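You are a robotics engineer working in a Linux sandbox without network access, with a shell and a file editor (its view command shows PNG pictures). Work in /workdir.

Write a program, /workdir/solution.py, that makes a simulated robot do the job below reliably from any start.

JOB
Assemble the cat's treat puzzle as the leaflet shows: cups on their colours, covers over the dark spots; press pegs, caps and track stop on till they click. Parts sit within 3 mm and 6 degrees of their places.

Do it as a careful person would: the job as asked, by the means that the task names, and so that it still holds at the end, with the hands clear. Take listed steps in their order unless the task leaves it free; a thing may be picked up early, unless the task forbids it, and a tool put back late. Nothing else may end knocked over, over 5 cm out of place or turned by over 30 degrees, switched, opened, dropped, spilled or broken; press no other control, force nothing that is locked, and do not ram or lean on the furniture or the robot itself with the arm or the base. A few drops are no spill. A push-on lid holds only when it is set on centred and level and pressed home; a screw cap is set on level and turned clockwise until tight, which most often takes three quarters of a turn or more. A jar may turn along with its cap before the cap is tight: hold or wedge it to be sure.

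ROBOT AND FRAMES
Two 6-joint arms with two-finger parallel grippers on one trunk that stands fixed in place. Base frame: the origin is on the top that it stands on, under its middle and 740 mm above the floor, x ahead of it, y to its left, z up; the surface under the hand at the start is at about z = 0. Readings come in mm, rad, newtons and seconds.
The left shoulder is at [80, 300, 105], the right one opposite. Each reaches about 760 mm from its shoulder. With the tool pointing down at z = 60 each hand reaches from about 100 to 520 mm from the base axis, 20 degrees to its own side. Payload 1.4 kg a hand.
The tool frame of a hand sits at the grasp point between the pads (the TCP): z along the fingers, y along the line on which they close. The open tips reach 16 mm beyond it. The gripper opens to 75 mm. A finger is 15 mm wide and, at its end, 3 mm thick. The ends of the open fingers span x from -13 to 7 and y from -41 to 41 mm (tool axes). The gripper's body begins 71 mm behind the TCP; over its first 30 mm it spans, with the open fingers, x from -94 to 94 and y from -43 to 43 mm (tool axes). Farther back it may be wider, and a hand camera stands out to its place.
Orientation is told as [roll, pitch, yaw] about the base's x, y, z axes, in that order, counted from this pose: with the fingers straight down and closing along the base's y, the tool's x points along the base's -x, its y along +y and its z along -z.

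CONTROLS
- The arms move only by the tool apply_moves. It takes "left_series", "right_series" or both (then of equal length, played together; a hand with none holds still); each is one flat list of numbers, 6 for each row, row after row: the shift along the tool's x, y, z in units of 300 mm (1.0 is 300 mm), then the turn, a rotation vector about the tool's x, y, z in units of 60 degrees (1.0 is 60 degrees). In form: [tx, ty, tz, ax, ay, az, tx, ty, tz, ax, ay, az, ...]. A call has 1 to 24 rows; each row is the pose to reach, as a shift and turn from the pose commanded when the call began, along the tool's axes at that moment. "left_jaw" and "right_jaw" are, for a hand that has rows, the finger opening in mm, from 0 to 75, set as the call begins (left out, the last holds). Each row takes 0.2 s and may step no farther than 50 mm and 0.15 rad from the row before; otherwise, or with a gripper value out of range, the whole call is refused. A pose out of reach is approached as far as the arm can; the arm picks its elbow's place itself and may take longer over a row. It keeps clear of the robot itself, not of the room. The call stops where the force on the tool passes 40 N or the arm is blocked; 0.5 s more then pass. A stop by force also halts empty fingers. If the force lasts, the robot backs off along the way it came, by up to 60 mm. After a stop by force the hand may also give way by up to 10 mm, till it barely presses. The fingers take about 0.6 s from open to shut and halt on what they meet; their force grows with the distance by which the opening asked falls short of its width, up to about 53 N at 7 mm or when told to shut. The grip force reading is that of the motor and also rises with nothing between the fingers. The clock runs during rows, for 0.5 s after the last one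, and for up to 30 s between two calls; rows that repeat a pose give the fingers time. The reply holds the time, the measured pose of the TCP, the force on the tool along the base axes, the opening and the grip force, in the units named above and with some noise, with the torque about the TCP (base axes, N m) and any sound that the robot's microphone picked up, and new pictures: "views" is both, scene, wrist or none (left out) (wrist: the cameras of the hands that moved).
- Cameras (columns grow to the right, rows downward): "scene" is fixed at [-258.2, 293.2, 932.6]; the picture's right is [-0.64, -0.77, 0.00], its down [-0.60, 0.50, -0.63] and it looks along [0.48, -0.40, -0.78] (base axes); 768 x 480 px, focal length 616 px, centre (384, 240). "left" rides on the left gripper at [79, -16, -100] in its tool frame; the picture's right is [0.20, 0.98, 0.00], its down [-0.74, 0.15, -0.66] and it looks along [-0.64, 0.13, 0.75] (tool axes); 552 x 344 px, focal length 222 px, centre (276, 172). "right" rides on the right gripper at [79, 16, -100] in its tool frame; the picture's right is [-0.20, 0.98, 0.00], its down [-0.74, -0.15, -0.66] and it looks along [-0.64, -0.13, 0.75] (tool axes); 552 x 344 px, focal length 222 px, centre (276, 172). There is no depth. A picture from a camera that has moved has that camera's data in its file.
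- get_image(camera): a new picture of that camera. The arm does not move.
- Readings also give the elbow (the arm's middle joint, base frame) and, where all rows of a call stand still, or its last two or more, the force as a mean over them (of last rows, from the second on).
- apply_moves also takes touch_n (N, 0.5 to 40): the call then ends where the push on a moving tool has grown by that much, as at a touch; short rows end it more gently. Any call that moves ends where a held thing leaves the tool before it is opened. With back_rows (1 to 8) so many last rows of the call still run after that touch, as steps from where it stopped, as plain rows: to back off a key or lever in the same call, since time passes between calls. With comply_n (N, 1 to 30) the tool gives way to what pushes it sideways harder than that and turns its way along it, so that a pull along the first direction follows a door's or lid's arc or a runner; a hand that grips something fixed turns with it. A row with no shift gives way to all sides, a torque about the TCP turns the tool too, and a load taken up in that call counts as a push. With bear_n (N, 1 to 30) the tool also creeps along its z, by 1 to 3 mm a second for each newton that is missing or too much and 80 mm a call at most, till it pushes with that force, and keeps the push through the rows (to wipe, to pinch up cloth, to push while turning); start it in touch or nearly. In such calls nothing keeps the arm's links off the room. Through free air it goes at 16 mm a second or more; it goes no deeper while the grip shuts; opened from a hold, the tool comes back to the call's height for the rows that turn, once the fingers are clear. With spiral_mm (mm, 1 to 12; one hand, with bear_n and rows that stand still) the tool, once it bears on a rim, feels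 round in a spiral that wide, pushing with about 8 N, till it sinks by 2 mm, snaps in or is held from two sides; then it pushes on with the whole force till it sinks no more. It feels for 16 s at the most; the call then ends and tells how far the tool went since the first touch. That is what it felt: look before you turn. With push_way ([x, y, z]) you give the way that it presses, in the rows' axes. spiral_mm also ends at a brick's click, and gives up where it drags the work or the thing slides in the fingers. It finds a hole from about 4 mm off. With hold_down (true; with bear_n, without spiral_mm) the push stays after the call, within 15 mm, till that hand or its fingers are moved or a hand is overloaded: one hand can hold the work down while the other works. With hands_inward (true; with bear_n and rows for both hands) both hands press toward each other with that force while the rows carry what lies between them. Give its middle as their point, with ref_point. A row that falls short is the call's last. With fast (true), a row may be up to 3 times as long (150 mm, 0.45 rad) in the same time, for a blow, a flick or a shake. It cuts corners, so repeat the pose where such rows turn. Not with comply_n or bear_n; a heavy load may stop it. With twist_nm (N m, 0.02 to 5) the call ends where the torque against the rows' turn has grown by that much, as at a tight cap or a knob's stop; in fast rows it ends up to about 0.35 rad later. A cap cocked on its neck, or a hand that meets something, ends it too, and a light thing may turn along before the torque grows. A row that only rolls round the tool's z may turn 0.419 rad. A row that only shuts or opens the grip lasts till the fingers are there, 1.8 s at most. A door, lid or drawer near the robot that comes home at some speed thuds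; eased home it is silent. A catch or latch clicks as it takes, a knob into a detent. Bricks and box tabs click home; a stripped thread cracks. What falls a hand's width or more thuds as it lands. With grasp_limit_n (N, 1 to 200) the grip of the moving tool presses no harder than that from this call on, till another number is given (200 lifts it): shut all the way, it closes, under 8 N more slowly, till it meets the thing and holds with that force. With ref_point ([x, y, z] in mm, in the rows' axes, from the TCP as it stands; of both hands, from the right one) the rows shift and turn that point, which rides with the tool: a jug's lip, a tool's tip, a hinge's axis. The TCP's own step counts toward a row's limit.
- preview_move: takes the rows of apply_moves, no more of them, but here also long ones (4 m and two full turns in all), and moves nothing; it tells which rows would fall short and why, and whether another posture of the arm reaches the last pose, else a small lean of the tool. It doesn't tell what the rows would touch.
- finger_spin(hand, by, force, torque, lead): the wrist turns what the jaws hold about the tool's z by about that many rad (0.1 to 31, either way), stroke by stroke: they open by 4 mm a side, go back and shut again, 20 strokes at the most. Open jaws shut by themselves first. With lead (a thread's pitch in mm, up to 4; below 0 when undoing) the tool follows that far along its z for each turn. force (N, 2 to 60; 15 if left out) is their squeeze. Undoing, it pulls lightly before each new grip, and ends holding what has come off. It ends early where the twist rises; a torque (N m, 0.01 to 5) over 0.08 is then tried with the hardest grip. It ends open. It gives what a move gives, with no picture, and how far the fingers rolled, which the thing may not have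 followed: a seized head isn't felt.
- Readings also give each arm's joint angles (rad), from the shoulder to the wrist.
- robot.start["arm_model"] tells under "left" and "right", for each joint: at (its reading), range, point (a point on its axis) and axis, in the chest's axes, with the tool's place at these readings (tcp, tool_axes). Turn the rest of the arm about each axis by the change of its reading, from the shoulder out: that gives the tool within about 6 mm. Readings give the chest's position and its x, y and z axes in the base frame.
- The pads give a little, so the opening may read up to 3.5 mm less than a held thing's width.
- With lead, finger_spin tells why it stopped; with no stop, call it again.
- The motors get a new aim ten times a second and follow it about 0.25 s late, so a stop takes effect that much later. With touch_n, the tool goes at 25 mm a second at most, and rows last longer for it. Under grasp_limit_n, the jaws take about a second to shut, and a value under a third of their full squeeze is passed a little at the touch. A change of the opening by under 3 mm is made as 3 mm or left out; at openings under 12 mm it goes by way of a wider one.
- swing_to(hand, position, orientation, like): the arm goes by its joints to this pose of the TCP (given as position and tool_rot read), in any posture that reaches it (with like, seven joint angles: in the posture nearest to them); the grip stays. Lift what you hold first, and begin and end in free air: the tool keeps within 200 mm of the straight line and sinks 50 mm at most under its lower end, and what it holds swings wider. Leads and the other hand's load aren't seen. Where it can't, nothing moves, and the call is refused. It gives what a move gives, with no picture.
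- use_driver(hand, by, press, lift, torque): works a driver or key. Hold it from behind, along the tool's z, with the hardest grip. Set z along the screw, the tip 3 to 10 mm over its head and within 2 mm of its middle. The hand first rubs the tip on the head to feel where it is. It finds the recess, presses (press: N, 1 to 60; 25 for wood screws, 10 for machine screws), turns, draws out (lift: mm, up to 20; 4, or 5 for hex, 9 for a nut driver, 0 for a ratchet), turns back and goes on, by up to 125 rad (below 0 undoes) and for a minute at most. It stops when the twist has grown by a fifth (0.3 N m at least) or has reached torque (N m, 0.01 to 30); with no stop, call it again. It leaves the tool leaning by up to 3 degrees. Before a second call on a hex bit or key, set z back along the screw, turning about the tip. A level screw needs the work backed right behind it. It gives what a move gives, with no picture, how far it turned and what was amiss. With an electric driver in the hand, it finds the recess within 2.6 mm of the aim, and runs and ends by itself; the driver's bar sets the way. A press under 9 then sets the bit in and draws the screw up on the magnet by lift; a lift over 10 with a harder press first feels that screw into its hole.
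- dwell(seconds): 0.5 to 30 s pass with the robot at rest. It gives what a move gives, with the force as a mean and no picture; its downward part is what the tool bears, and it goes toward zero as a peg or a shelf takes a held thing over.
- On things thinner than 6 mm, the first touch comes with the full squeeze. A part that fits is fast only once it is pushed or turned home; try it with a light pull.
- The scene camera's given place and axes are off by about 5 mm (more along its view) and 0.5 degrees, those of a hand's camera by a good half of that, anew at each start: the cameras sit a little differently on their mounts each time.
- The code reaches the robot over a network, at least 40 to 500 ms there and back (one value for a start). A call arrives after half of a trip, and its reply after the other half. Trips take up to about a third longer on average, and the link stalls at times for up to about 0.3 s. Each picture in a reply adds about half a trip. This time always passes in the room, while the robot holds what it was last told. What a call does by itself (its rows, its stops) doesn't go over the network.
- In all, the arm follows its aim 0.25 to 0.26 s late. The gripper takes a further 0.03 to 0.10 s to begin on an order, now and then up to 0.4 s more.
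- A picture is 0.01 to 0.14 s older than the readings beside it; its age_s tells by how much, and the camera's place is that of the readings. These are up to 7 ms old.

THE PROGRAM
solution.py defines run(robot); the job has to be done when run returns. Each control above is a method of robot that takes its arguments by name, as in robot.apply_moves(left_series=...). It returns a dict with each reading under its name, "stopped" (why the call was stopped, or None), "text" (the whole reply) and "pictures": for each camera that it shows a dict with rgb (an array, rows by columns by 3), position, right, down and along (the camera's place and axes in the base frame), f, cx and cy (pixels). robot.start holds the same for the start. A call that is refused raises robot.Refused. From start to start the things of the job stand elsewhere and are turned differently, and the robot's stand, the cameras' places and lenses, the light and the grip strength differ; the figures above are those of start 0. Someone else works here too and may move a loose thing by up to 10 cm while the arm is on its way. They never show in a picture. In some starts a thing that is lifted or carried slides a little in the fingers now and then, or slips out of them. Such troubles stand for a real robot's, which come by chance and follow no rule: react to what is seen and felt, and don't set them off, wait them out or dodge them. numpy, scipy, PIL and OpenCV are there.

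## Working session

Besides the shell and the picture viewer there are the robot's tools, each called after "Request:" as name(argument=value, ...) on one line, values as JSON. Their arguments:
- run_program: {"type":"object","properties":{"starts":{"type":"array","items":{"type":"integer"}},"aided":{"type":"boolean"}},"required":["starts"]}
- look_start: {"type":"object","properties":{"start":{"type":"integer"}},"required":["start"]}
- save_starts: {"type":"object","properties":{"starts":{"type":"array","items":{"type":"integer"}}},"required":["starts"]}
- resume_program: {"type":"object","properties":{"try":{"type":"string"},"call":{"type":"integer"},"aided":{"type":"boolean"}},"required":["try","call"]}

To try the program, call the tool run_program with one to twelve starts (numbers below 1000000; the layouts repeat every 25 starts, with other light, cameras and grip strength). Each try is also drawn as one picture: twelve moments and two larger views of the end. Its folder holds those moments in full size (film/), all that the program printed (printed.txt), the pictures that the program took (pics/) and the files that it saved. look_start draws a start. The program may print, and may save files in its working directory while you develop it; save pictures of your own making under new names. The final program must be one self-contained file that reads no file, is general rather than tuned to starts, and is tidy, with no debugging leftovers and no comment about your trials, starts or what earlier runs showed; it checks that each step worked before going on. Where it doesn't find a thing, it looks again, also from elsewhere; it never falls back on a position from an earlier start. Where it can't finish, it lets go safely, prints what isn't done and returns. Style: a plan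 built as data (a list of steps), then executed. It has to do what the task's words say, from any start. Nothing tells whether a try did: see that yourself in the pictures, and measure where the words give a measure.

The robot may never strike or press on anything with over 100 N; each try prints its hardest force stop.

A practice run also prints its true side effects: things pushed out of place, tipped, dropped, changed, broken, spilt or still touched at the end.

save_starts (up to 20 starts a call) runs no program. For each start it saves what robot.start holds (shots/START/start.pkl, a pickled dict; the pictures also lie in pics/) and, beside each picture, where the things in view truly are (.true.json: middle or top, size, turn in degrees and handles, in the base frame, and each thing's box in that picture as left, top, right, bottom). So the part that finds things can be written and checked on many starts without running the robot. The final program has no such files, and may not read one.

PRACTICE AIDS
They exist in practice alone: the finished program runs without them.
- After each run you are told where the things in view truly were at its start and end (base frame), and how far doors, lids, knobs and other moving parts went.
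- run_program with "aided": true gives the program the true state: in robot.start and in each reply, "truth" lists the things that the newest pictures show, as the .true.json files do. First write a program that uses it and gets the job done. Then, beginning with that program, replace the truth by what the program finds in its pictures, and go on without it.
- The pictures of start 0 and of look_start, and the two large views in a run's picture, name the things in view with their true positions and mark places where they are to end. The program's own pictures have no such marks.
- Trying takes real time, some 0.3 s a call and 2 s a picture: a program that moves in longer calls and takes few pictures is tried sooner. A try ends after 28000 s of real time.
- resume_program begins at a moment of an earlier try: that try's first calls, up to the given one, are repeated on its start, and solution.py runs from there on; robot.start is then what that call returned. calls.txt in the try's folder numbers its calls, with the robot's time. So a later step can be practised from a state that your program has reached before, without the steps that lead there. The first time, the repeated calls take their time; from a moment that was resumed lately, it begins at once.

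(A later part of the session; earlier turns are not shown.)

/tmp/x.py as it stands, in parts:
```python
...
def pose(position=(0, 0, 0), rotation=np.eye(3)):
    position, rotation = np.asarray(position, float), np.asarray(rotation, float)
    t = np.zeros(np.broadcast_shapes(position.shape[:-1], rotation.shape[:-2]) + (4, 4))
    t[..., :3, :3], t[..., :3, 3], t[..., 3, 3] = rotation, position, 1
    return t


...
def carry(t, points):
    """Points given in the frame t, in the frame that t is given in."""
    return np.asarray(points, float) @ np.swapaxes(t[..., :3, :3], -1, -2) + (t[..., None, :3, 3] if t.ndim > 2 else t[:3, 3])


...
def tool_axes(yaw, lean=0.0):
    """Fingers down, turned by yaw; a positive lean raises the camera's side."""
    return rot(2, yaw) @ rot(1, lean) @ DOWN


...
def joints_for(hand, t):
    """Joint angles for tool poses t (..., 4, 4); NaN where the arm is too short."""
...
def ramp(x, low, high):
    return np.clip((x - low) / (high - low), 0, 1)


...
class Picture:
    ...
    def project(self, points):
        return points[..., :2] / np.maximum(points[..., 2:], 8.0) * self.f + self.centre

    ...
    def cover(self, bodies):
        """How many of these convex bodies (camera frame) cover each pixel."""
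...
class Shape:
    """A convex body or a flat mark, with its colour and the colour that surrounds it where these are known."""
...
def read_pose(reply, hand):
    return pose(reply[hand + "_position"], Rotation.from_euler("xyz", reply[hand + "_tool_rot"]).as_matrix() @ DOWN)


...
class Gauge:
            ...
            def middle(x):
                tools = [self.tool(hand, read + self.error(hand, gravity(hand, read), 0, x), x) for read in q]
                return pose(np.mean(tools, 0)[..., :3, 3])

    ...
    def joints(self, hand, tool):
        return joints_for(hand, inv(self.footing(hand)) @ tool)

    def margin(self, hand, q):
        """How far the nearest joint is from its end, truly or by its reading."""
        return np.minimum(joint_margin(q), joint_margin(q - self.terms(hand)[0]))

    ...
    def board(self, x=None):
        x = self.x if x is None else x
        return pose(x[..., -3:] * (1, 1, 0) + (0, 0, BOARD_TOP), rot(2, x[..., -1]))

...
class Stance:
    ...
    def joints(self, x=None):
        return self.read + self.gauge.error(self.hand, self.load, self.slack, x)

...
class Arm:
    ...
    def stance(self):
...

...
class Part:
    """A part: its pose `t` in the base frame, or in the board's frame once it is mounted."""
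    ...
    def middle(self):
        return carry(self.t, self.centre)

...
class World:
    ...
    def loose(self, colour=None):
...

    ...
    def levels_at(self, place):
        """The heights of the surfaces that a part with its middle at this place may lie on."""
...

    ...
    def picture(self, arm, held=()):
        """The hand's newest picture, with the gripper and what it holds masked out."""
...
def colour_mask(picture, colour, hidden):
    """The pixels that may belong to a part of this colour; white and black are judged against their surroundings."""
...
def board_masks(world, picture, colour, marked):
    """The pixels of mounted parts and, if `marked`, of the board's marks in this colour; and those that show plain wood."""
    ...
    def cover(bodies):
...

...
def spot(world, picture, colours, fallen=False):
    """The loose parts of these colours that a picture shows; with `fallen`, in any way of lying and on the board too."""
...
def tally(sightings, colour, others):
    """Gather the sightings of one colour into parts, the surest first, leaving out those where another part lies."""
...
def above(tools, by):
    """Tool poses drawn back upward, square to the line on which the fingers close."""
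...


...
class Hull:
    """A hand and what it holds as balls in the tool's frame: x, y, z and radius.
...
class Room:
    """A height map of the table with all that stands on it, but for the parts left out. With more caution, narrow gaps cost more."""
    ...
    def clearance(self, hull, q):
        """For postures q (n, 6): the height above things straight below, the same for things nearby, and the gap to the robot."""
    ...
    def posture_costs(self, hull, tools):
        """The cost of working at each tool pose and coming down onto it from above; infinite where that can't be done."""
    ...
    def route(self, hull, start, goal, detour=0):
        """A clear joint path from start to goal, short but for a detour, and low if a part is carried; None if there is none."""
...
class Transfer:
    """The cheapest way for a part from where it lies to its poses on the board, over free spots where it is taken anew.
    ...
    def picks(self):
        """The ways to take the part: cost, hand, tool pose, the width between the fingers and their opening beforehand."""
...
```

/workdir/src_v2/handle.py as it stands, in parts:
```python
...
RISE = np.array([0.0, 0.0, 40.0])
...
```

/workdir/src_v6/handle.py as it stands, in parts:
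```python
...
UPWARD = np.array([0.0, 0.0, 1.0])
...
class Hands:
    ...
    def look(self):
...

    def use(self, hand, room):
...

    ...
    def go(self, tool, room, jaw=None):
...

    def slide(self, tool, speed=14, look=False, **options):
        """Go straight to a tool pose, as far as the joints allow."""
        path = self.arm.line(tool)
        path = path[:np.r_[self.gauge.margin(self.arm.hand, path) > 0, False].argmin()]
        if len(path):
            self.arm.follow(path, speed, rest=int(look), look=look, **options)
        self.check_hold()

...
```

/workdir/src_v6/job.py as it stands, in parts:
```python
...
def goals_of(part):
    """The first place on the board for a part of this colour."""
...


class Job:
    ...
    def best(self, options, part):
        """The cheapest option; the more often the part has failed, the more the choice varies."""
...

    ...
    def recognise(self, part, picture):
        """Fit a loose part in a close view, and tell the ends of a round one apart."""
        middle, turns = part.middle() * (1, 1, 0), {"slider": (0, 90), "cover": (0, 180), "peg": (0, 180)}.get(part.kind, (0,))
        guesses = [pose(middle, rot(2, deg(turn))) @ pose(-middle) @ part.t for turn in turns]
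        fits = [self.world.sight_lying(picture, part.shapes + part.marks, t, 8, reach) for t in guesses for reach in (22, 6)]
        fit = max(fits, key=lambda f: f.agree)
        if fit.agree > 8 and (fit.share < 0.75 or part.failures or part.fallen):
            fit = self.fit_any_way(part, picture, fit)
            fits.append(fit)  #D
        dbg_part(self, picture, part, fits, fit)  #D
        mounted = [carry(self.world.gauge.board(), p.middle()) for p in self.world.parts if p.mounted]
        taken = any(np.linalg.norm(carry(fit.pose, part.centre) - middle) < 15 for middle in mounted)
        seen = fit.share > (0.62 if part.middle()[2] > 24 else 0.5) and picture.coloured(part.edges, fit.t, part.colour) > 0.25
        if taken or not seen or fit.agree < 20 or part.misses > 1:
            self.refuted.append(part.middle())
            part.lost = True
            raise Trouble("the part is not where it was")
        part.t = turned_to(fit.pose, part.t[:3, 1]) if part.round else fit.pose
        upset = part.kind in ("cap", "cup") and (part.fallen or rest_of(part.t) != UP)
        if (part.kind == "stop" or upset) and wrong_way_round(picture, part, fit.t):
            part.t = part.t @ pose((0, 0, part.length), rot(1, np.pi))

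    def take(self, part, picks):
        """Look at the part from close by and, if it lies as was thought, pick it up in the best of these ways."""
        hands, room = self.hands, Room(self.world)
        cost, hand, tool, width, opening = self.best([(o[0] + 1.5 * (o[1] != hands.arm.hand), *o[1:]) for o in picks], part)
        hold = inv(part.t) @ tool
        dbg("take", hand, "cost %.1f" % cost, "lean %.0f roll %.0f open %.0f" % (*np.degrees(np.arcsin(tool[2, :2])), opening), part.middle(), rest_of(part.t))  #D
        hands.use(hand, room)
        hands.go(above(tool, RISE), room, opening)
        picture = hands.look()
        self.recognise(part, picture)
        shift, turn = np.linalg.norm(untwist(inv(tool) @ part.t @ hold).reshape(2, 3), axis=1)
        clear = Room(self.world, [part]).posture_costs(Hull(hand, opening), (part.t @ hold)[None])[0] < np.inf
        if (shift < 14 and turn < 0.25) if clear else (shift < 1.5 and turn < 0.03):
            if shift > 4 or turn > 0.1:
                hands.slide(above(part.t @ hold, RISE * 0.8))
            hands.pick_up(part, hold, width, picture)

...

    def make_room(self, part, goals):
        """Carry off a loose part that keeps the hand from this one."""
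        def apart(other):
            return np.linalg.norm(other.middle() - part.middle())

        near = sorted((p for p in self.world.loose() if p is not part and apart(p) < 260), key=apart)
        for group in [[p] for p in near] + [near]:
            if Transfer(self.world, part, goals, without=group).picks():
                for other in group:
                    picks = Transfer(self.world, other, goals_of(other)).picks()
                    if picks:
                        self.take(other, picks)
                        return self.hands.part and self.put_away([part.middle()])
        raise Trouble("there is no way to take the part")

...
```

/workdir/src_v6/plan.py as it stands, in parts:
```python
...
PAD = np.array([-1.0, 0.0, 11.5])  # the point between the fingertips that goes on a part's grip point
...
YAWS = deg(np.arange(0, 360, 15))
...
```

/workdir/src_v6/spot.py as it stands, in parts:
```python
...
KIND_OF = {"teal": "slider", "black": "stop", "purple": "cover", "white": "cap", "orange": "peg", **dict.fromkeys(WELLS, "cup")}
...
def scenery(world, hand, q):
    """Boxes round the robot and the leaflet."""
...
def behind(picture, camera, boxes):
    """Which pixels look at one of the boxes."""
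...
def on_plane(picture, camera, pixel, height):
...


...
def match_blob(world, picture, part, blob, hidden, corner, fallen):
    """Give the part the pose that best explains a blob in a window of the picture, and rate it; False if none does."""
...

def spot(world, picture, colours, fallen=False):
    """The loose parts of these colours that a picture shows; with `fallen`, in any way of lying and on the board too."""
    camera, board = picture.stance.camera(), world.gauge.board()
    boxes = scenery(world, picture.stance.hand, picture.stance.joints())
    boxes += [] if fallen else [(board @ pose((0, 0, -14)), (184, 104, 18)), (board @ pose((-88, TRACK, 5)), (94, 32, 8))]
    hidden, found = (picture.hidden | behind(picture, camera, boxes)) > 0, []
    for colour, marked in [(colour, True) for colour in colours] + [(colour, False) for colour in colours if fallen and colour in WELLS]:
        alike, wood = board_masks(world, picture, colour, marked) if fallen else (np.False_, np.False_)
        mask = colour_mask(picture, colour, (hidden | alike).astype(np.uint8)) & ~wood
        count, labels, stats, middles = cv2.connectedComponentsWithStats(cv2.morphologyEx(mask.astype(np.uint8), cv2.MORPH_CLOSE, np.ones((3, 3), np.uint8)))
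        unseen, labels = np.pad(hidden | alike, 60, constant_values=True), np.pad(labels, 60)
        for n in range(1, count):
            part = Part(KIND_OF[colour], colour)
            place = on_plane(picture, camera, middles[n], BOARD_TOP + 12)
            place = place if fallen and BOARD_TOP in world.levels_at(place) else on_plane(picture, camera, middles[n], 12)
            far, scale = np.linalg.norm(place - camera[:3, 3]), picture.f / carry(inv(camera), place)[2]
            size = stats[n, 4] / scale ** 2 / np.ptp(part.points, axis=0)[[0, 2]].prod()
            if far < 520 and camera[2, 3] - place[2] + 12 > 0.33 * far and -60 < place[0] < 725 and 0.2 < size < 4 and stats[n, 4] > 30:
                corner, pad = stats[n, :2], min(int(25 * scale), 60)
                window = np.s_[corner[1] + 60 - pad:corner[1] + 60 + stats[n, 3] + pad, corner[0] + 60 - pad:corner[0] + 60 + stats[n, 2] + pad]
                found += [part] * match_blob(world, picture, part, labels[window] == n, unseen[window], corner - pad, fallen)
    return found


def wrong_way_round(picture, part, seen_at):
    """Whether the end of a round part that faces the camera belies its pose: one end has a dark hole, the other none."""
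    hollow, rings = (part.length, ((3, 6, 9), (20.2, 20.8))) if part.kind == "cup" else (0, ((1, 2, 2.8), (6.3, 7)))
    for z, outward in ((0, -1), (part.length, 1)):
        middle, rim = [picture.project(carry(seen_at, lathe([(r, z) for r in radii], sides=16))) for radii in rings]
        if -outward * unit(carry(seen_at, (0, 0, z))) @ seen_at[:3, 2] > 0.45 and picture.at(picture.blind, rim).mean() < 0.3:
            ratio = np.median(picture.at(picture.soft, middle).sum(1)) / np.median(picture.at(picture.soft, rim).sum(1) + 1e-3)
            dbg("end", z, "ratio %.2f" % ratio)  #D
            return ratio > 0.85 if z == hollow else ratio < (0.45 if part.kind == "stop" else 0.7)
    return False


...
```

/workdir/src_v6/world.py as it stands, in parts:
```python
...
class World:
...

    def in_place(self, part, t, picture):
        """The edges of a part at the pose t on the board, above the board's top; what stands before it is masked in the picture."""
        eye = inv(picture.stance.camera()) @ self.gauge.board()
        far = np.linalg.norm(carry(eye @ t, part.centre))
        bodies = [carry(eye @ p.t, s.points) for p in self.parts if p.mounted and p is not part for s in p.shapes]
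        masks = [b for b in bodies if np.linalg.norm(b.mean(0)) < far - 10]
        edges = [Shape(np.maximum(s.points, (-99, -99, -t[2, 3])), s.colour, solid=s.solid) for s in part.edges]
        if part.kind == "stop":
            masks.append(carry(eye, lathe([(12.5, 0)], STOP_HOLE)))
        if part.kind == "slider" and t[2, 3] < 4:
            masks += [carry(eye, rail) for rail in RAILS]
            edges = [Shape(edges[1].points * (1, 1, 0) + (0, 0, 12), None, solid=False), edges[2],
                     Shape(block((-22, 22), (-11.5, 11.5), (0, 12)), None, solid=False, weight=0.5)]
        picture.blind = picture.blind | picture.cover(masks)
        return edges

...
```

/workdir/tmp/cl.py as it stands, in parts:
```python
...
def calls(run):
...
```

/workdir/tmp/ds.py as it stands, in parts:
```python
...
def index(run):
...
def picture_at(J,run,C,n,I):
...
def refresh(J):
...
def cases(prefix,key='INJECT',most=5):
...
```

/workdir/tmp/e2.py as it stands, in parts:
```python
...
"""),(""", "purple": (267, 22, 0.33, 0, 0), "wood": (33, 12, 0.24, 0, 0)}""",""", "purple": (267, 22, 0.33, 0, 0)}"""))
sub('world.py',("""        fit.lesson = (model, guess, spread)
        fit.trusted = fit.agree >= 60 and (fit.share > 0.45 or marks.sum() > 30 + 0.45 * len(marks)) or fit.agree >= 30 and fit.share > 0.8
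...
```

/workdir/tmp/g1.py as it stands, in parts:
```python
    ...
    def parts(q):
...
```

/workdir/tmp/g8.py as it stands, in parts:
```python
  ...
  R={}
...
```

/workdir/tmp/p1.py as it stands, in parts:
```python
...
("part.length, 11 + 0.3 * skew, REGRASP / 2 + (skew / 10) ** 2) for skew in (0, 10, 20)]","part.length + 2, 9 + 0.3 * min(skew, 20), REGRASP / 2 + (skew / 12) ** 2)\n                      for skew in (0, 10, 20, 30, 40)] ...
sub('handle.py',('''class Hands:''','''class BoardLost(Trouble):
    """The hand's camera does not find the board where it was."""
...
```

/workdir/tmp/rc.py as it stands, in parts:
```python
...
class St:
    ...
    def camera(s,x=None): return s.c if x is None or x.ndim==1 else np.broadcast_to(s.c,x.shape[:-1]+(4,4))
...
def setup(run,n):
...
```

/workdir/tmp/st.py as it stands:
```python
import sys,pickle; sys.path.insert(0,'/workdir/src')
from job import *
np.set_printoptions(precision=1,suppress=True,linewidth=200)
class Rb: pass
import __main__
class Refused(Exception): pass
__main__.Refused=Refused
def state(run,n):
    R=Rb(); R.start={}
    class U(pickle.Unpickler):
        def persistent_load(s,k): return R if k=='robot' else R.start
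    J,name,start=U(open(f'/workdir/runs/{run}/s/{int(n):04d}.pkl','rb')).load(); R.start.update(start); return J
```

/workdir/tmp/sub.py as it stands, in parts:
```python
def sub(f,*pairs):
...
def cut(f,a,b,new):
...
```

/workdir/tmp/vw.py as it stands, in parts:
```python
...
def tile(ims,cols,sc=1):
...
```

View /workdir/tmp/a.png

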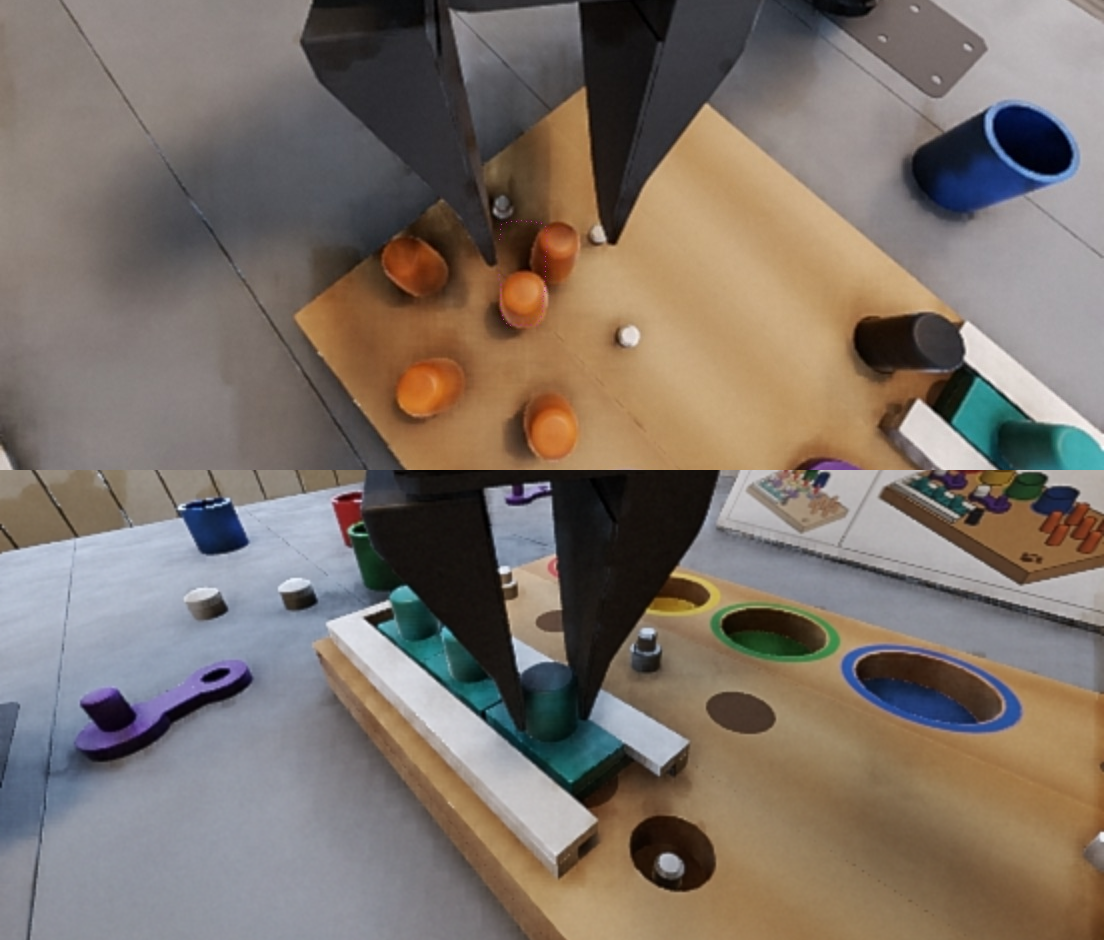

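```bash
cd /workdir/tmp; cat > c1.py <<'E'
from rc import *
J,p,P,d=setup('033_start116',554); p.hidden=cv2.dilate(p.blind,np.ones((7,7),np.uint8))
print([(q.middle().round(),round(q.worth,2),round(q.t[2,2],2)) for q in spot(J.world,p,['orange'],True)])
alike,wood=board_masks(J.world,p,'orange',True); m=colour_mask(p,'orange',((p.hidden>0)|alike).astype(np.uint8))&~wood
im=p.rgb.copy(); im[alike]*=.5; im[m]=(0,1,0); ims=[cv2.resize(im[::-1,::-1][120:280,170:370],None,fx=2,fy=2)]
run='033_start116'; C=calls(run); I=index(run)
for n in(528,529,537):
    J=state(run,max(k for k in (int(g[-8:-4]) for g in glob.glob(f'/workdir/runs/{run}/s/*.pkl')) if k<=n)); refresh(J)
    p=picture_at(J,run,C,n,I); print(n,[(q.middle().round(),round(q.worth,2),round(q.t[2,2],2)) for q in spot(J.world,p,['orange'],True)])
    alike,wood=board_masks(J.world,p,'orange',True); m=colour_mask(p,'orange',((p.hidden>0)|alike).astype(np.uint8))&~wood
    im=p.rgb.copy(); im[alike]*=.5; im[m]=(0,1,0); c=p.project(carry(inv(p.stance.camera()),(322,-271,49)))
    for i in (p.rgb,im): ims.append(cv2.warpAffine(i,np.array([[1/4,0,c[0]-50],[0,1/4,c[1]-40]]),(400,320),flags=cv2.WARP_INVERSE_MAP)[::-1,::-1].copy())
tile(ims[1:]+ims[:1],4)
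E
python c1.py
```

```text
[(array([ 410., -289.,   39.]), np.float64(0.0), np.float64(0.31)), (array([ 350., -286.,   39.]), np.float64(0.32), np.float64(0.2))]
528 [(array([ 346., -275.,   40.]), np.float64(0.26), np.float64(-0.43))]
529 [(array([ 415., -244.,   39.]), np.float64(0.0), np.float64(-0.07)), (array([ 367., -277.,   39.]), np.float64(0.0), np.float64(0.28)), (array([ 397., -283.,   39.]), np.float64(0.28), np.float64(-0.07)), (array([ 314., -293.,   38.]), np.float64(0.0), np.float64(-0.07))]
537 [(array([ 309., -578.,    9.]), np.float64(1.0), np.float64(-0.07)), (array([ 373., -589.,    9.]), np.float64(1.0), np.float64(-0.07)), (array([ 345., -283.,   46.]), np.float64(0.36), np.float64(-0.18))]
```

View /workdir/tmp/a.png

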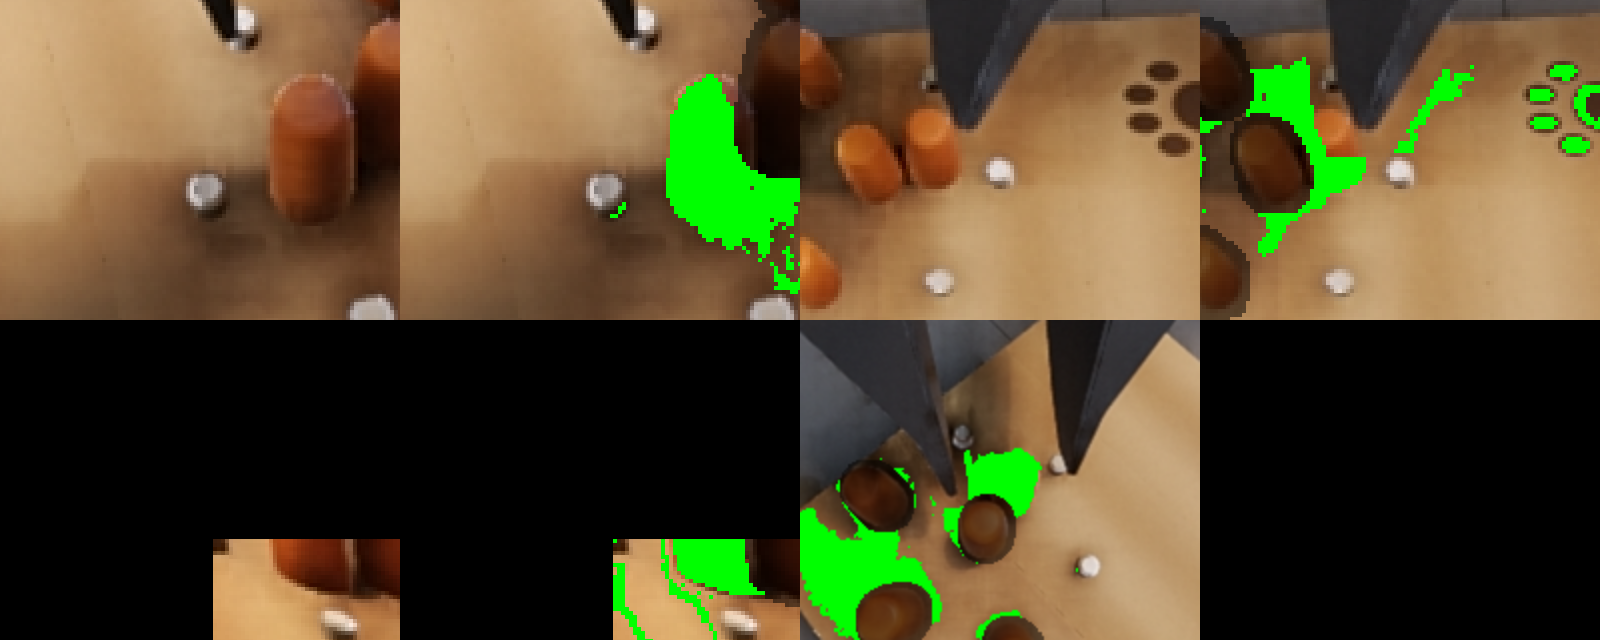

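```bash
cd /workdir/tmp; sed -n 30,80p ds.py
```

```text
                    if ' search ' in m and int(m.split()[0]) not in ns and C[int(m.split()[0])]['args'].get('views'): ns.append(int(m.split()[0]))
                    if ' take ' in m and ns and len(ns)>=most: break
                    if ' grasp ' in m: break
                ns=ns[:most]
                if not ns: continue
                known=[carry(J.world.gauge.board(),p.middle()) if p.mounted else p.middle() for p in J.world.parts if p.kind==kind]
                T=[t for k in range(n+1,min(n+120,max(C))) for t in (C[k]['o'].get('truth') or []) if kind in t['name'] and (kind!='cup' or col in t['name']) and C[k]['args'].get('views')
                   and all(np.linalg.norm((np.array(t['centre'])-q)[:2])>14 for q in known)]
                yield run,n,name,J,[picture_at(J,run,C,k,I) for k in ns],T[0] if T else None
if __name__=='__main__':
    for run,n,name,J,P,t in cases('030'):
        B=J.world.gauge.board(); col=COL[name]
        S=[p for pic in P for p in spot(J.world,pic,[col],True)]
        F=tally(S,col,[p for p in J.world.loose()])
        c=np.array(t['centre']) if t else np.zeros(3)
        print(run[-2:],n,name,len(P),carry(inv(B),c).round() if t else None,t and t['tilt'],' '.join('%s%.2f'%('*' if np.linalg.norm(p.middle()-c)<25 else '',p.worth) for p in F[:4]))
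```

```bash
cd /workdir/tmp; cat > c2.py <<'E'
"orange drop cases: pickle pictures for fast tests"
from ds import *
out=[]
for pre in('030','033'):
  for run,n,name,J,P,t in cases(pre,most=4):
    if 'peg' not in name or not t: continue
    c=np.array(t['centre']); b=carry(inv(J.world.gauge.board()),c)
    if c[2]<25: continue
    S=[p for pic in P for p in spot(J.world,pic,['orange'],True)]
    F=tally(S,'orange',J.world.loose())
    print(run[-3:],n,len(P),b.round(),t['tilt'],' '.join('%s%.2f'%('*%.0f:'%np.linalg.norm(p.middle()-c) if np.linalg.norm(p.middle()-c)<25 else '',p.worth) for p in F[:4]),flush=True)
E
time python c2.py
```

```text
t45 647 1 [149. -42.   8.] 94 *4:1.00 0.00
t46 446 2 [137.  -3.   8.] 94 *2:1.15 0.00
t47 522 2 [-137.  206.   16.] 9 1.36 0.00
t51 462 4 [88. 41.  8.] 94 *2:1.24 0.45 0.00 0.00
t51 727 2 [88. 37.  8.] 94 0.66 0.00
112 625 3 [-357.  -42.    9.] 91 1.18 0.45
113 310 1 [280. -81.  15.] 5 1.00
113 587 4 [141.  24.  20.] 35 *11:0.95 0.41 0.11 0.00
114 308 2 [136.  12.   8.] 94 *1:0.89 0.22 0.00
114 499 1 [119. -23.  19.] 0 *2:1.00 0.00 0.00
115 571 1 [142. -23.   8.] 94 *2:0.94
116 413 2 [345.  97.  19.] 9 1.00 0.19 0.00 0.00
116 526 4 [126.  11.  19.] 0 0.29 *9:0.26 0.00 0.00
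117 366 1 [174.  27.  19.] 0 *1:1.00
117 524 2 [376. 117.   9.] 89 1.04 0.18 0.00 0.00
real	0m49.390s
user	0m48.389s
sys	0m1.034s
```

```bash
cd /workdir/tmp; cat > e3.py <<'E'
from sub import *
cut('spot.py','def spot(world','def wrong_way_round','''def part_masks(world, picture, colour, hidden, fallen):
    """Pairs of the pixels that may show a loose part of this colour and the pixels that can't tell."""
    for marked in (True, False)[:1 + (fallen and colour in WELLS)]:
        alike, wood = board_masks(world, picture, colour, marked) if fallen else (np.False_, np.False_)
        mask = colour_mask(picture, colour, (hidden | alike).astype(np.uint8)) & ~wood
        yield mask, hidden | alike
        for limit in (23, 20) * (fallen and colour == "orange"):  # shaded wood comes close to it
            yield mask & (picture.hsv[..., 0] - 8 * ramp(picture.hsv[..., 2], 0.45, 0.85) < limit), hidden | alike


def spot(world, picture, colours, fallen=False):
    """The loose parts of these colours that a picture shows; with `fallen`, in any way of lying and on the board too."""
    camera, board = picture.stance.camera(), world.gauge.board()
    boxes = scenery(world, picture.stance.hand, picture.stance.joints())
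    boxes += [] if fallen else [(board @ pose((0, 0, -14)), (184, 104, 18)), (board @ pose((-88, TRACK, 5)), (94, 32, 8))]
    hidden, found = (picture.hidden | behind(picture, camera, boxes)) > 0, []
    for colour, mask, unseen in [(colour, *masks) for colour in colours for masks in part_masks(world, picture, colour, hidden, fallen)]:
        count, labels, stats, middles = cv2.connectedComponentsWithStats(cv2.morphologyEx(mask.astype(np.uint8), cv2.MORPH_CLOSE, np.ones((3, 3), np.uint8)))
        unseen, labels = np.pad(unseen, 60, constant_values=True), np.pad(labels, 60)
        for n in range(1, count):
            part = Part(KIND_OF[colour], colour)
            place = on_plane(picture, camera, middles[n], BOARD_TOP + 12)
            place = place if fallen and BOARD_TOP in world.levels_at(place) else on_plane(picture, camera, middles[n], 12)
            far, scale = np.linalg.norm(place - camera[:3, 3]), picture.f / carry(inv(camera), place)[2]
            size = stats[n, 4] / scale ** 2 / np.ptp(part.points, axis=0)[[0, 2]].prod()
            if far < 520 and camera[2, 3] - place[2] + 12 > 0.33 * far and -60 < place[0] < 725 and 0.2 < size < 4 and stats[n, 4] > 30:
                corner, pad = stats[n, :2], min(int(25 * scale), 60)
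                window = np.s_[corner[1] + 60 - pad:corner[1] + 60 + stats[n, 3] + pad, corner[0] + 60 - pad:corner[0] + 60 + stats[n, 2] + pad]
                found += [part] * match_blob(world, picture, part, labels[window] == n, unseen[window], corner - pad, fallen)
    found.sort(key=lambda part: -part.worth)
    return [part for n, part in enumerate(found) if not any(p.colour == part.colour and np.linalg.norm(p.middle() - part.middle()) < 17 for p in found[:n])]


''')
E
python e3.py; time python c2.py; python c1.py
```

```text
t45 647 1 [149. -42.   8.] 94 *4:1.00 0.00
t46 446 2 [137.  -3.   8.] 94 *1:1.57 0.00
t47 522 2 [-137.  206.   16.] 9 1.36 0.00
t51 462 4 [88. 41.  8.] 94 *2:1.99 0.45 0.00 0.00
t51 727 2 [88. 37.  8.] 94 0.77 *6:0.14 0.00
112 625 3 [-357.  -42.    9.] 91 1.31 0.46
113 310 1 [280. -81.  15.] 5 1.00
113 587 4 [141.  24.  20.] 35 *11:3.06 0.44 0.11 0.00
114 308 2 [136.  12.   8.] 94 *1:1.00 0.22 0.00
114 499 1 [119. -23.  19.] 0 *2:1.00 0.32 0.00 0.00
115 571 1 [142. -23.   8.] 94 *2:1.00
116 413 2 [345.  97.  19.] 9 1.00 0.19 0.00 0.00
116 526 4 [126.  11.  19.] 0 *2:3.00 0.29 0.00 0.00
117 366 1 [174.  27.  19.] 0 *1:1.00 0.20
117 524 2 [376. 117.   9.] 89 1.95 0.18 0.00 0.00
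[(array([ 345., -276.,   48.]), np.float64(1.0), np.float64(1.0)), (array([ 410., -289.,   39.]), np.float64(0.0), np.float64(0.31))]
528 [(array([ 344., -277.,   48.]), np.float64(1.0), np.float64(1.0))]
529 [(array([ 344., -275.,   48.]), np.float64(1.0), np.float64(1.0)), (array([ 397., -283.,   39.]), np.float64(0.28), np.float64(-0.07)), (array([ 415., -244.,   39.]), np.float64(0.0), np.float64(-0.07)), (array([ 367., -277.,   39.]), np.float64(0.0), np.float64(0.28)), (array([ 314., -293.,   38.]), np.float64(0.0), np.float64(-0.07))]
537 [(array([ 309., -578.,    9.]), np.float64(1.0), np.float64(-0.07)), (array([ 373., -589.,    9.]), np.float64(1.0), np.float64(-0.07)), (array([ 342., -269.,   39.]), np.float64(1.0), np.float64(-0.07))]
real	1m40.571s
user	1m40.288s
sys	0m0.945s
```

```bash
cd /workdir/tmp; cat > e4.py <<'E'
from sub import *
cut('world.py','    def in_place(','        edges = [Shape(np.maximum','''    def mask_before(self, part, middle, picture):
        """Mask in a picture the mounted parts that stand before a part with its middle there (base frame)."""
        eye = inv(picture.stance.camera()) @ self.gauge.board()
        far = np.linalg.norm(picture.stance.camera()[:3, 3] - middle)
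        bodies = [carry(eye @ p.t, s.points) for p in self.parts if p.mounted and p is not part for s in p.shapes]
        picture.blind = picture.blind | picture.cover([b for b in bodies if np.linalg.norm(b.mean(0)) < far - 10])

    def in_place(self, part, t, picture):
        """The edges of a part at the pose t on the board, above the board's top; what stands before it is masked in the picture."""
        self.mask_before(part, carry(self.gauge.board() @ t, part.centre), picture)
        eye, masks = inv(picture.stance.camera()) @ self.gauge.board(), []
''')
sub('job.py',('''        middle, turns = part.middle() * (1, 1, 0), {''','''        self.world.mask_before(part, part.middle(), picture)
        middle, turns = part.middle() * (1, 1, 0), {'''),
('''        hands.use(hand, room)
        hands.go(above(tool, RISE), room, opening)
        picture = hands.look()
''','''        picture = hands.look_from(hand, tool, room, opening)
'''),
('''        hands.use(hand, room)
        hands.go(above(self.world.gauge.board() @ part.t @ hold, RISE), Room(self.world), part.width + 12)
''','''        hands.look_from(hand, self.world.gauge.board() @ part.t @ hold, Room(self.world), part.width + 12)
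'''),
('''    def make_room(self, part, goals):
        """Carry off a loose part that keeps the hand from this one."""
        def apart(other):
            return np.linalg.norm(other.middle() - part.middle())

''','''    def look_closer(self, part):
        """See from above how a part lies."""
        room, axes = Room(self.world), np.concatenate([tool_axes(YAWS, deg(lean)) for lean in (0, 25, -25, -45)])
        tools = pose(part.middle() + 40 * UPWARD - axes @ PAD, axes)
        costs = [room.posture_costs(Hull(hand, 45), tools) + 8 * (1 + axes[:, 2, 2]) for hand in HANDS]
        _, hand, tool = self.best([(costs[n][k], HANDS[n], tools[k]) for n, k in np.argwhere(np.isfinite(costs))], part)
        self.recognise(part, self.hands.look_from(hand, tool, room, 45, 10))

    def make_room(self, part, goals):
        """Unless a closer look shows a way to take this part, carry off a loose one that keeps the hand from it."""
        def apart(other):
            return np.linalg.norm(other.middle() - part.middle())

        if part.fallen:
            self.look_closer(part)
            if Transfer(self.world, part, goals).picks():
                return
'''))
sub('handle.py',('''    def slide(self, tool, speed=14''','''    def look_from(self, hand, tool, room, jaw, rise=RISE):
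        """Bring a hand above a tool pose, higher where it would not be clear, and give its picture."""
        tools = above(tool, rise + np.arange(0, 41, 8.0)[:, None])
        q = self.gauge.joints(hand, tools)
        clear = self.gauge.margin(hand, q) > 0.005
        clear[clear] = room.clearance(Hull(hand, jaw), q[clear])[0] > 1
        self.use(hand, room)
        self.go(tools[clear.argmax()], room, jaw)
        return self.look()

    def slide(self, tool, speed=14'''))
E
python e4.py; cat > c3.py <<'E'
from rc import *
run='033_start112'; J=state(run,int(sorted(glob.glob(f'/workdir/runs/{run}/s/*'))[-1][-8:-4])); refresh(J); W=J.world
P=W.loose('blue')[0]; print(P.middle()); room=Room(W); O=Transfer(W,P,goals_of(P)).picks()
for c,h,tool,w,op in sorted(O,key=lambda o:o[0])[:4]:
    tools=above(tool,RISE+np.arange(0,41,8.0)[:,None]); q=W.gauge.joints(h,tools); print(tools.shape,c,W.gauge.margin(h,q).round(2),room.clearance(Hull(h,op),q)[0].round())
J.hands.use=lambda *a:None; J.hands.go=lambda t,*a:print('go',t[:3,3],t[:3,2]); J.hands.look=lambda:None; J.recognise=lambda *a:None
J.look_closer(P); J.hands.look_from(h,tool,room,op)
E
python c3.py
```

```text
Traceback (most recent call last):
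  File "/workdir/tmp/c3.py", line 3, in <module>
    P=W.loose('blue')[0]; print(P.middle()); room=Room(W); O=Transfer(W,P,goals_of(P)).picks()
      ~~~~~~~~~~~~~~~^^^
IndexError: list index out of range
```

```bash
cd /workdir/tmp; sed -i "s/^P=W.loose('blue')\[0\];/P=Part('cup','blue'); P.t=P.resting((266,-175),0,np.pi,30); W.parts.append(P);/" c3.py; python c3.py
```

```text
[ 266. -175.   52.]Traceback (most recent call last):
  File "/workdir/tmp/c3.py", line 5, in <module>
    tools=above(tool,RISE+np.arange(0,41,8.0)[:,None]); q=W.gauge.joints(h,tools); print(tools.shape,c,W.gauge.margin(h,q).round(2),room.clearance(Hull(h,op),q)[0].round())
  File "/workdir/src/room.py", line 12, in above
    return shifted(tools, by * unit((0, 0, 1) - across * across[..., 2:]))
  File "/workdir/src/kin.py", line 56, in shifted
    t[..., :3, 3] += shift
ValueError: non-broadcastable output operand with shape (3,) doesn't match the broadcast shape (6,3)
```

```bash
cd /workdir/tmp; cat ../src/kin.py | sed -n 1,118p; python - <<'E'
from sub import *
sub('handle.py',("tools = above(tool, rise + np.arange(0, 41, 8.0)[:, None])","tools = np.array([above(tool, rise + extra) for extra in range(0, 41, 8)])"))
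E
sed -i 's/tools=above(tool,RISE+np.arange(0,41,8.0)\[:,None\])/tools=np.array([above(tool,RISE+e) for e in range(0,41,8)])/' c3.py; python c3.py
```

```text
from contextlib import suppress

import numpy as np
from scipy.spatial.transform import Rotation
from debug import *  #D

# ---------------------------------------------------------------- poses and arm kinematics
DOWN = np.diag([-1.0, 1.0, -1.0])
ARM_BASE = {"left": np.array([60.0, 300.0]), "right": np.array([60.0, -300.0])}
UPPER, FORE, FORE_BEND, WRIST = 264.0, 252.24, 0.2402, 74.0
TCP_FROM_WRIST = np.array([44.0, 0.0, 166.3])
JOINT_LOW = np.array([-2.58, -1.535, 0.035, -1.535, -1.535, -2.059])
JOINT_HIGH = np.array([2.58, 2.059, 3.054, 1.535, 1.535, 2.059])
deg = np.radians


def rot(axis, angle):
    """Rotation matrices about a coordinate axis (0, 1 or 2), for one angle or an array of them."""
    angle = np.asarray(angle, float)
    i, j = (axis + 1) % 3, (axis + 2) % 3
    m = np.zeros(angle.shape + (3, 3))
    m[..., axis, axis] = 1
    m[..., i, i] = m[..., j, j] = np.cos(angle)
    m[..., j, i] = np.sin(angle)
    m[..., i, j] = -m[..., j, i]
    return m


def pose(position=(0, 0, 0), rotation=np.eye(3)):
    position, rotation = np.asarray(position, float), np.asarray(rotation, float)
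    t = np.zeros(np.broadcast_shapes(position.shape[:-1], rotation.shape[:-2]) + (4, 4))
    t[..., :3, :3], t[..., :3, 3], t[..., 3, 3] = rotation, position, 1
    return t


def inv(t):
    return np.linalg.inv(t)


def carry(t, points):
    """Points given in the frame t, in the frame that t is given in."""
    return np.asarray(points, float) @ np.swapaxes(t[..., :3, :3], -1, -2) + (t[..., None, :3, 3] if t.ndim > 2 else t[:3, 3])


def twist(v):
    """The pose for a shift v[:3] and a rotation vector v[3:]."""
    return pose(v[..., :3], Rotation.from_rotvec(v[..., 3:]).as_matrix())


def untwist(t):
    return np.r_[t[:3, 3], Rotation.from_matrix(t[:3, :3]).as_rotvec()]


def shifted(t, shift):
    t = t.copy()
    t[..., :3, 3] += shift
    return t


def unit(v):
    return v / np.maximum(np.linalg.norm(v, axis=-1, keepdims=True), 1e-12)


def wrap(angle):
    return (angle + np.pi) % (2 * np.pi) - np.pi


def tool_axes(yaw, lean=0.0):
    """Fingers down, turned by yaw; a positive lean raises the camera's side."""
    return rot(2, yaw) @ rot(1, lean) @ DOWN


def arm_frames(hand, q):
    """Shoulder, elbow and wrist pitch points, and the tool pose, for joint angles q (..., 6)."""
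    q = np.asarray(q, float)
    pitch = q[..., 1] + q[..., 2] + q[..., 3]
    out = np.stack([np.cos(q[..., 0]), np.sin(q[..., 0]), 0 * pitch], -1)
    up = np.array([0.0, 0.0, 1.0])

    def link(length, angle):
        return length * (np.sin(angle)[..., None] * out + np.cos(angle)[..., None] * up)

    shoulder = np.r_[ARM_BASE[hand], 105.0] + 20 * out
    elbow = shoulder + link(UPPER, q[..., 1])
    knuckle = elbow + link(FORE, q[..., 1] + q[..., 2] - FORE_BEND)
    axes = rot(2, q[..., 0]) @ rot(1, pitch - np.pi) @ rot(0, q[..., 4]) @ DOWN @ rot(2, q[..., 5])
    return shoulder, elbow, knuckle, pose(knuckle + link(WRIST, pitch) + axes @ TCP_FROM_WRIST, axes)


def forward(hand, q):
    return arm_frames(hand, q)[3]


def joints_for(hand, t):
    """Joint angles for tool poses t (..., 4, 4); NaN where the arm is too short."""
    axes = t[..., :3, :3]
    centre = t[..., :3, 3] - axes @ TCP_FROM_WRIST
    d = centre[..., :2] - ARM_BASE[hand]
    turn = np.arctan2(d[..., 1], d[..., 0])
    local = rot(2, -turn) @ axes
    pitch = np.arctan2(local[..., 0, 2], local[..., 2, 2]) % (2 * np.pi)
    side = np.arcsin(np.clip(local[..., 1, 2], -1, 1))
    rest = DOWN @ rot(0, -side) @ rot(1, np.pi - pitch) @ local
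    roll = np.arctan2(rest[..., 1, 0], rest[..., 0, 0])
    r = np.hypot(d[..., 0], d[..., 1]) - 20 - WRIST * np.sin(pitch)
    z = centre[..., 2] - 105 - WRIST * np.cos(pitch)
    c = (r * r + z * z - UPPER ** 2 - FORE ** 2) / (2 * UPPER * FORE)
    bend = np.arccos(np.where(np.abs(c) < 1, c, np.nan))
    lean = np.arctan2(r, z) - np.arctan2(FORE * np.sin(bend), UPPER + FORE * np.cos(bend))
    elbow = bend + FORE_BEND
    return np.stack([turn, lean, elbow, pitch - lean - elbow, side, roll], -1)


def joint_margin(q):
    """How far (rad) the nearest joint is from its end; negative when out of reach."""
    room = np.minimum(q - JOINT_LOW, JOINT_HIGH - q)
    room[..., 2] = np.minimum(room[..., 2], q[..., 2] - FORE_BEND - 0.3)
    return np.nan_to_num(room.min(-1), nan=-1.0)
[ 266. -175.   52.]
(6, 4, 4) 40.0 [0.48 0.44 0.4  0.37 0.33 0.3 ] [41. 49. 57. 65. 73. 81.]
(6, 4, 4) 40.14222222222222 [0.94 0.94 0.94 0.94 0.94 0.94] [44. 52. 60. 68. 76. 84.]
(6, 4, 4) 40.14222222222222 [0.43 0.39 0.36 0.32 0.29 0.26] [44. 52. 60. 68. 76. 84.]
(6, 4, 4) 40.14222222222222 [0.47 0.44 0.4  0.37 0.33 0.3 ] [45. 53. 61. 69. 77. 85.]
go [ 262.58 -173.02  112.85] [ 0.37 -0.21 -0.91]
go [ 260.7  -171.94   90.79] [ 0.52 -0.3  -0.8 ]
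```

```bash
cd /workdir/tmp; cat > c4.py <<'E'
from rc import *
run='033_start112'; C=calls(run); I=index(run); J=state(run,max(k for k in (int(g[-8:-4]) for g in glob.glob(f'/workdir/runs/{run}/s/*.pkl')) if k<=860)); refresh(J); W=J.world
W.parts=[p for p in W.parts if p.mounted]
P=[picture_at(J,run,C,k,I) for k in (863,865,866,867) if C[k]['args'].get('views')]
F=tally([p for pic in P for p in spot(W,pic,['blue'],True)],'blue',[]); P=F[0]; P.failures=2; print(P.middle(),P.t[:3,2],P.worth); W.parts.append(P)
room=Room(W); O=Transfer(W,P,goals_of(P)).picks(); o=C[867]['o']; q0=joints_for('right',read_pose(o,'right')); print('q0',q0)
for c,h,tool,w,op in sorted(O,key=lambda o:o[0])[:5]:
    q=W.gauge.joints(h,above(tool,RISE)); r=room.route(Hull(h,op),q0,q); print(h,round(c),q.round(2),[x.round() for x in room.clearance(Hull(h,op),np.array([q0,q]))],None if r is None else len(r))
E
python c4.py
```

```text
[ 265.33 -174.29   50.89] [ 0.66 -0.24 -0.71] 0.5480595998092785
q0 [ 0.82 -0.27  1.96  1.14  0.63  0.98]
left 40 [-1.1   0.34  1.8   0.08 -0.19  0.12] [array([-1825.,    -6.]), array([-1825.,    -6.]), array([60., 60.])] 83
left 41 [-1.05  0.47  1.53  0.43 -0.38  0.38] [array([-1825.,    -6.]), array([-1825.,    -6.]), array([60., 60.])] 81
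left 41 [-1.11  0.42  1.6   0.34 -0.16  0.14] [array([-1825.,    -6.]), array([-1825.,    -6.]), array([60., 60.])] 83
right 41 [ 0.16 -0.46  2.41  0.81  0.7  -0.99] [array([155.,  -6.]), array([99., -6.]), array([60., 60.])] None
right 51 [ 0.64  0.    1.95  1.2   0.01 -0.65] [array([155.,  -3.]), array([99., -3.]), array([60., 60.])] None
```

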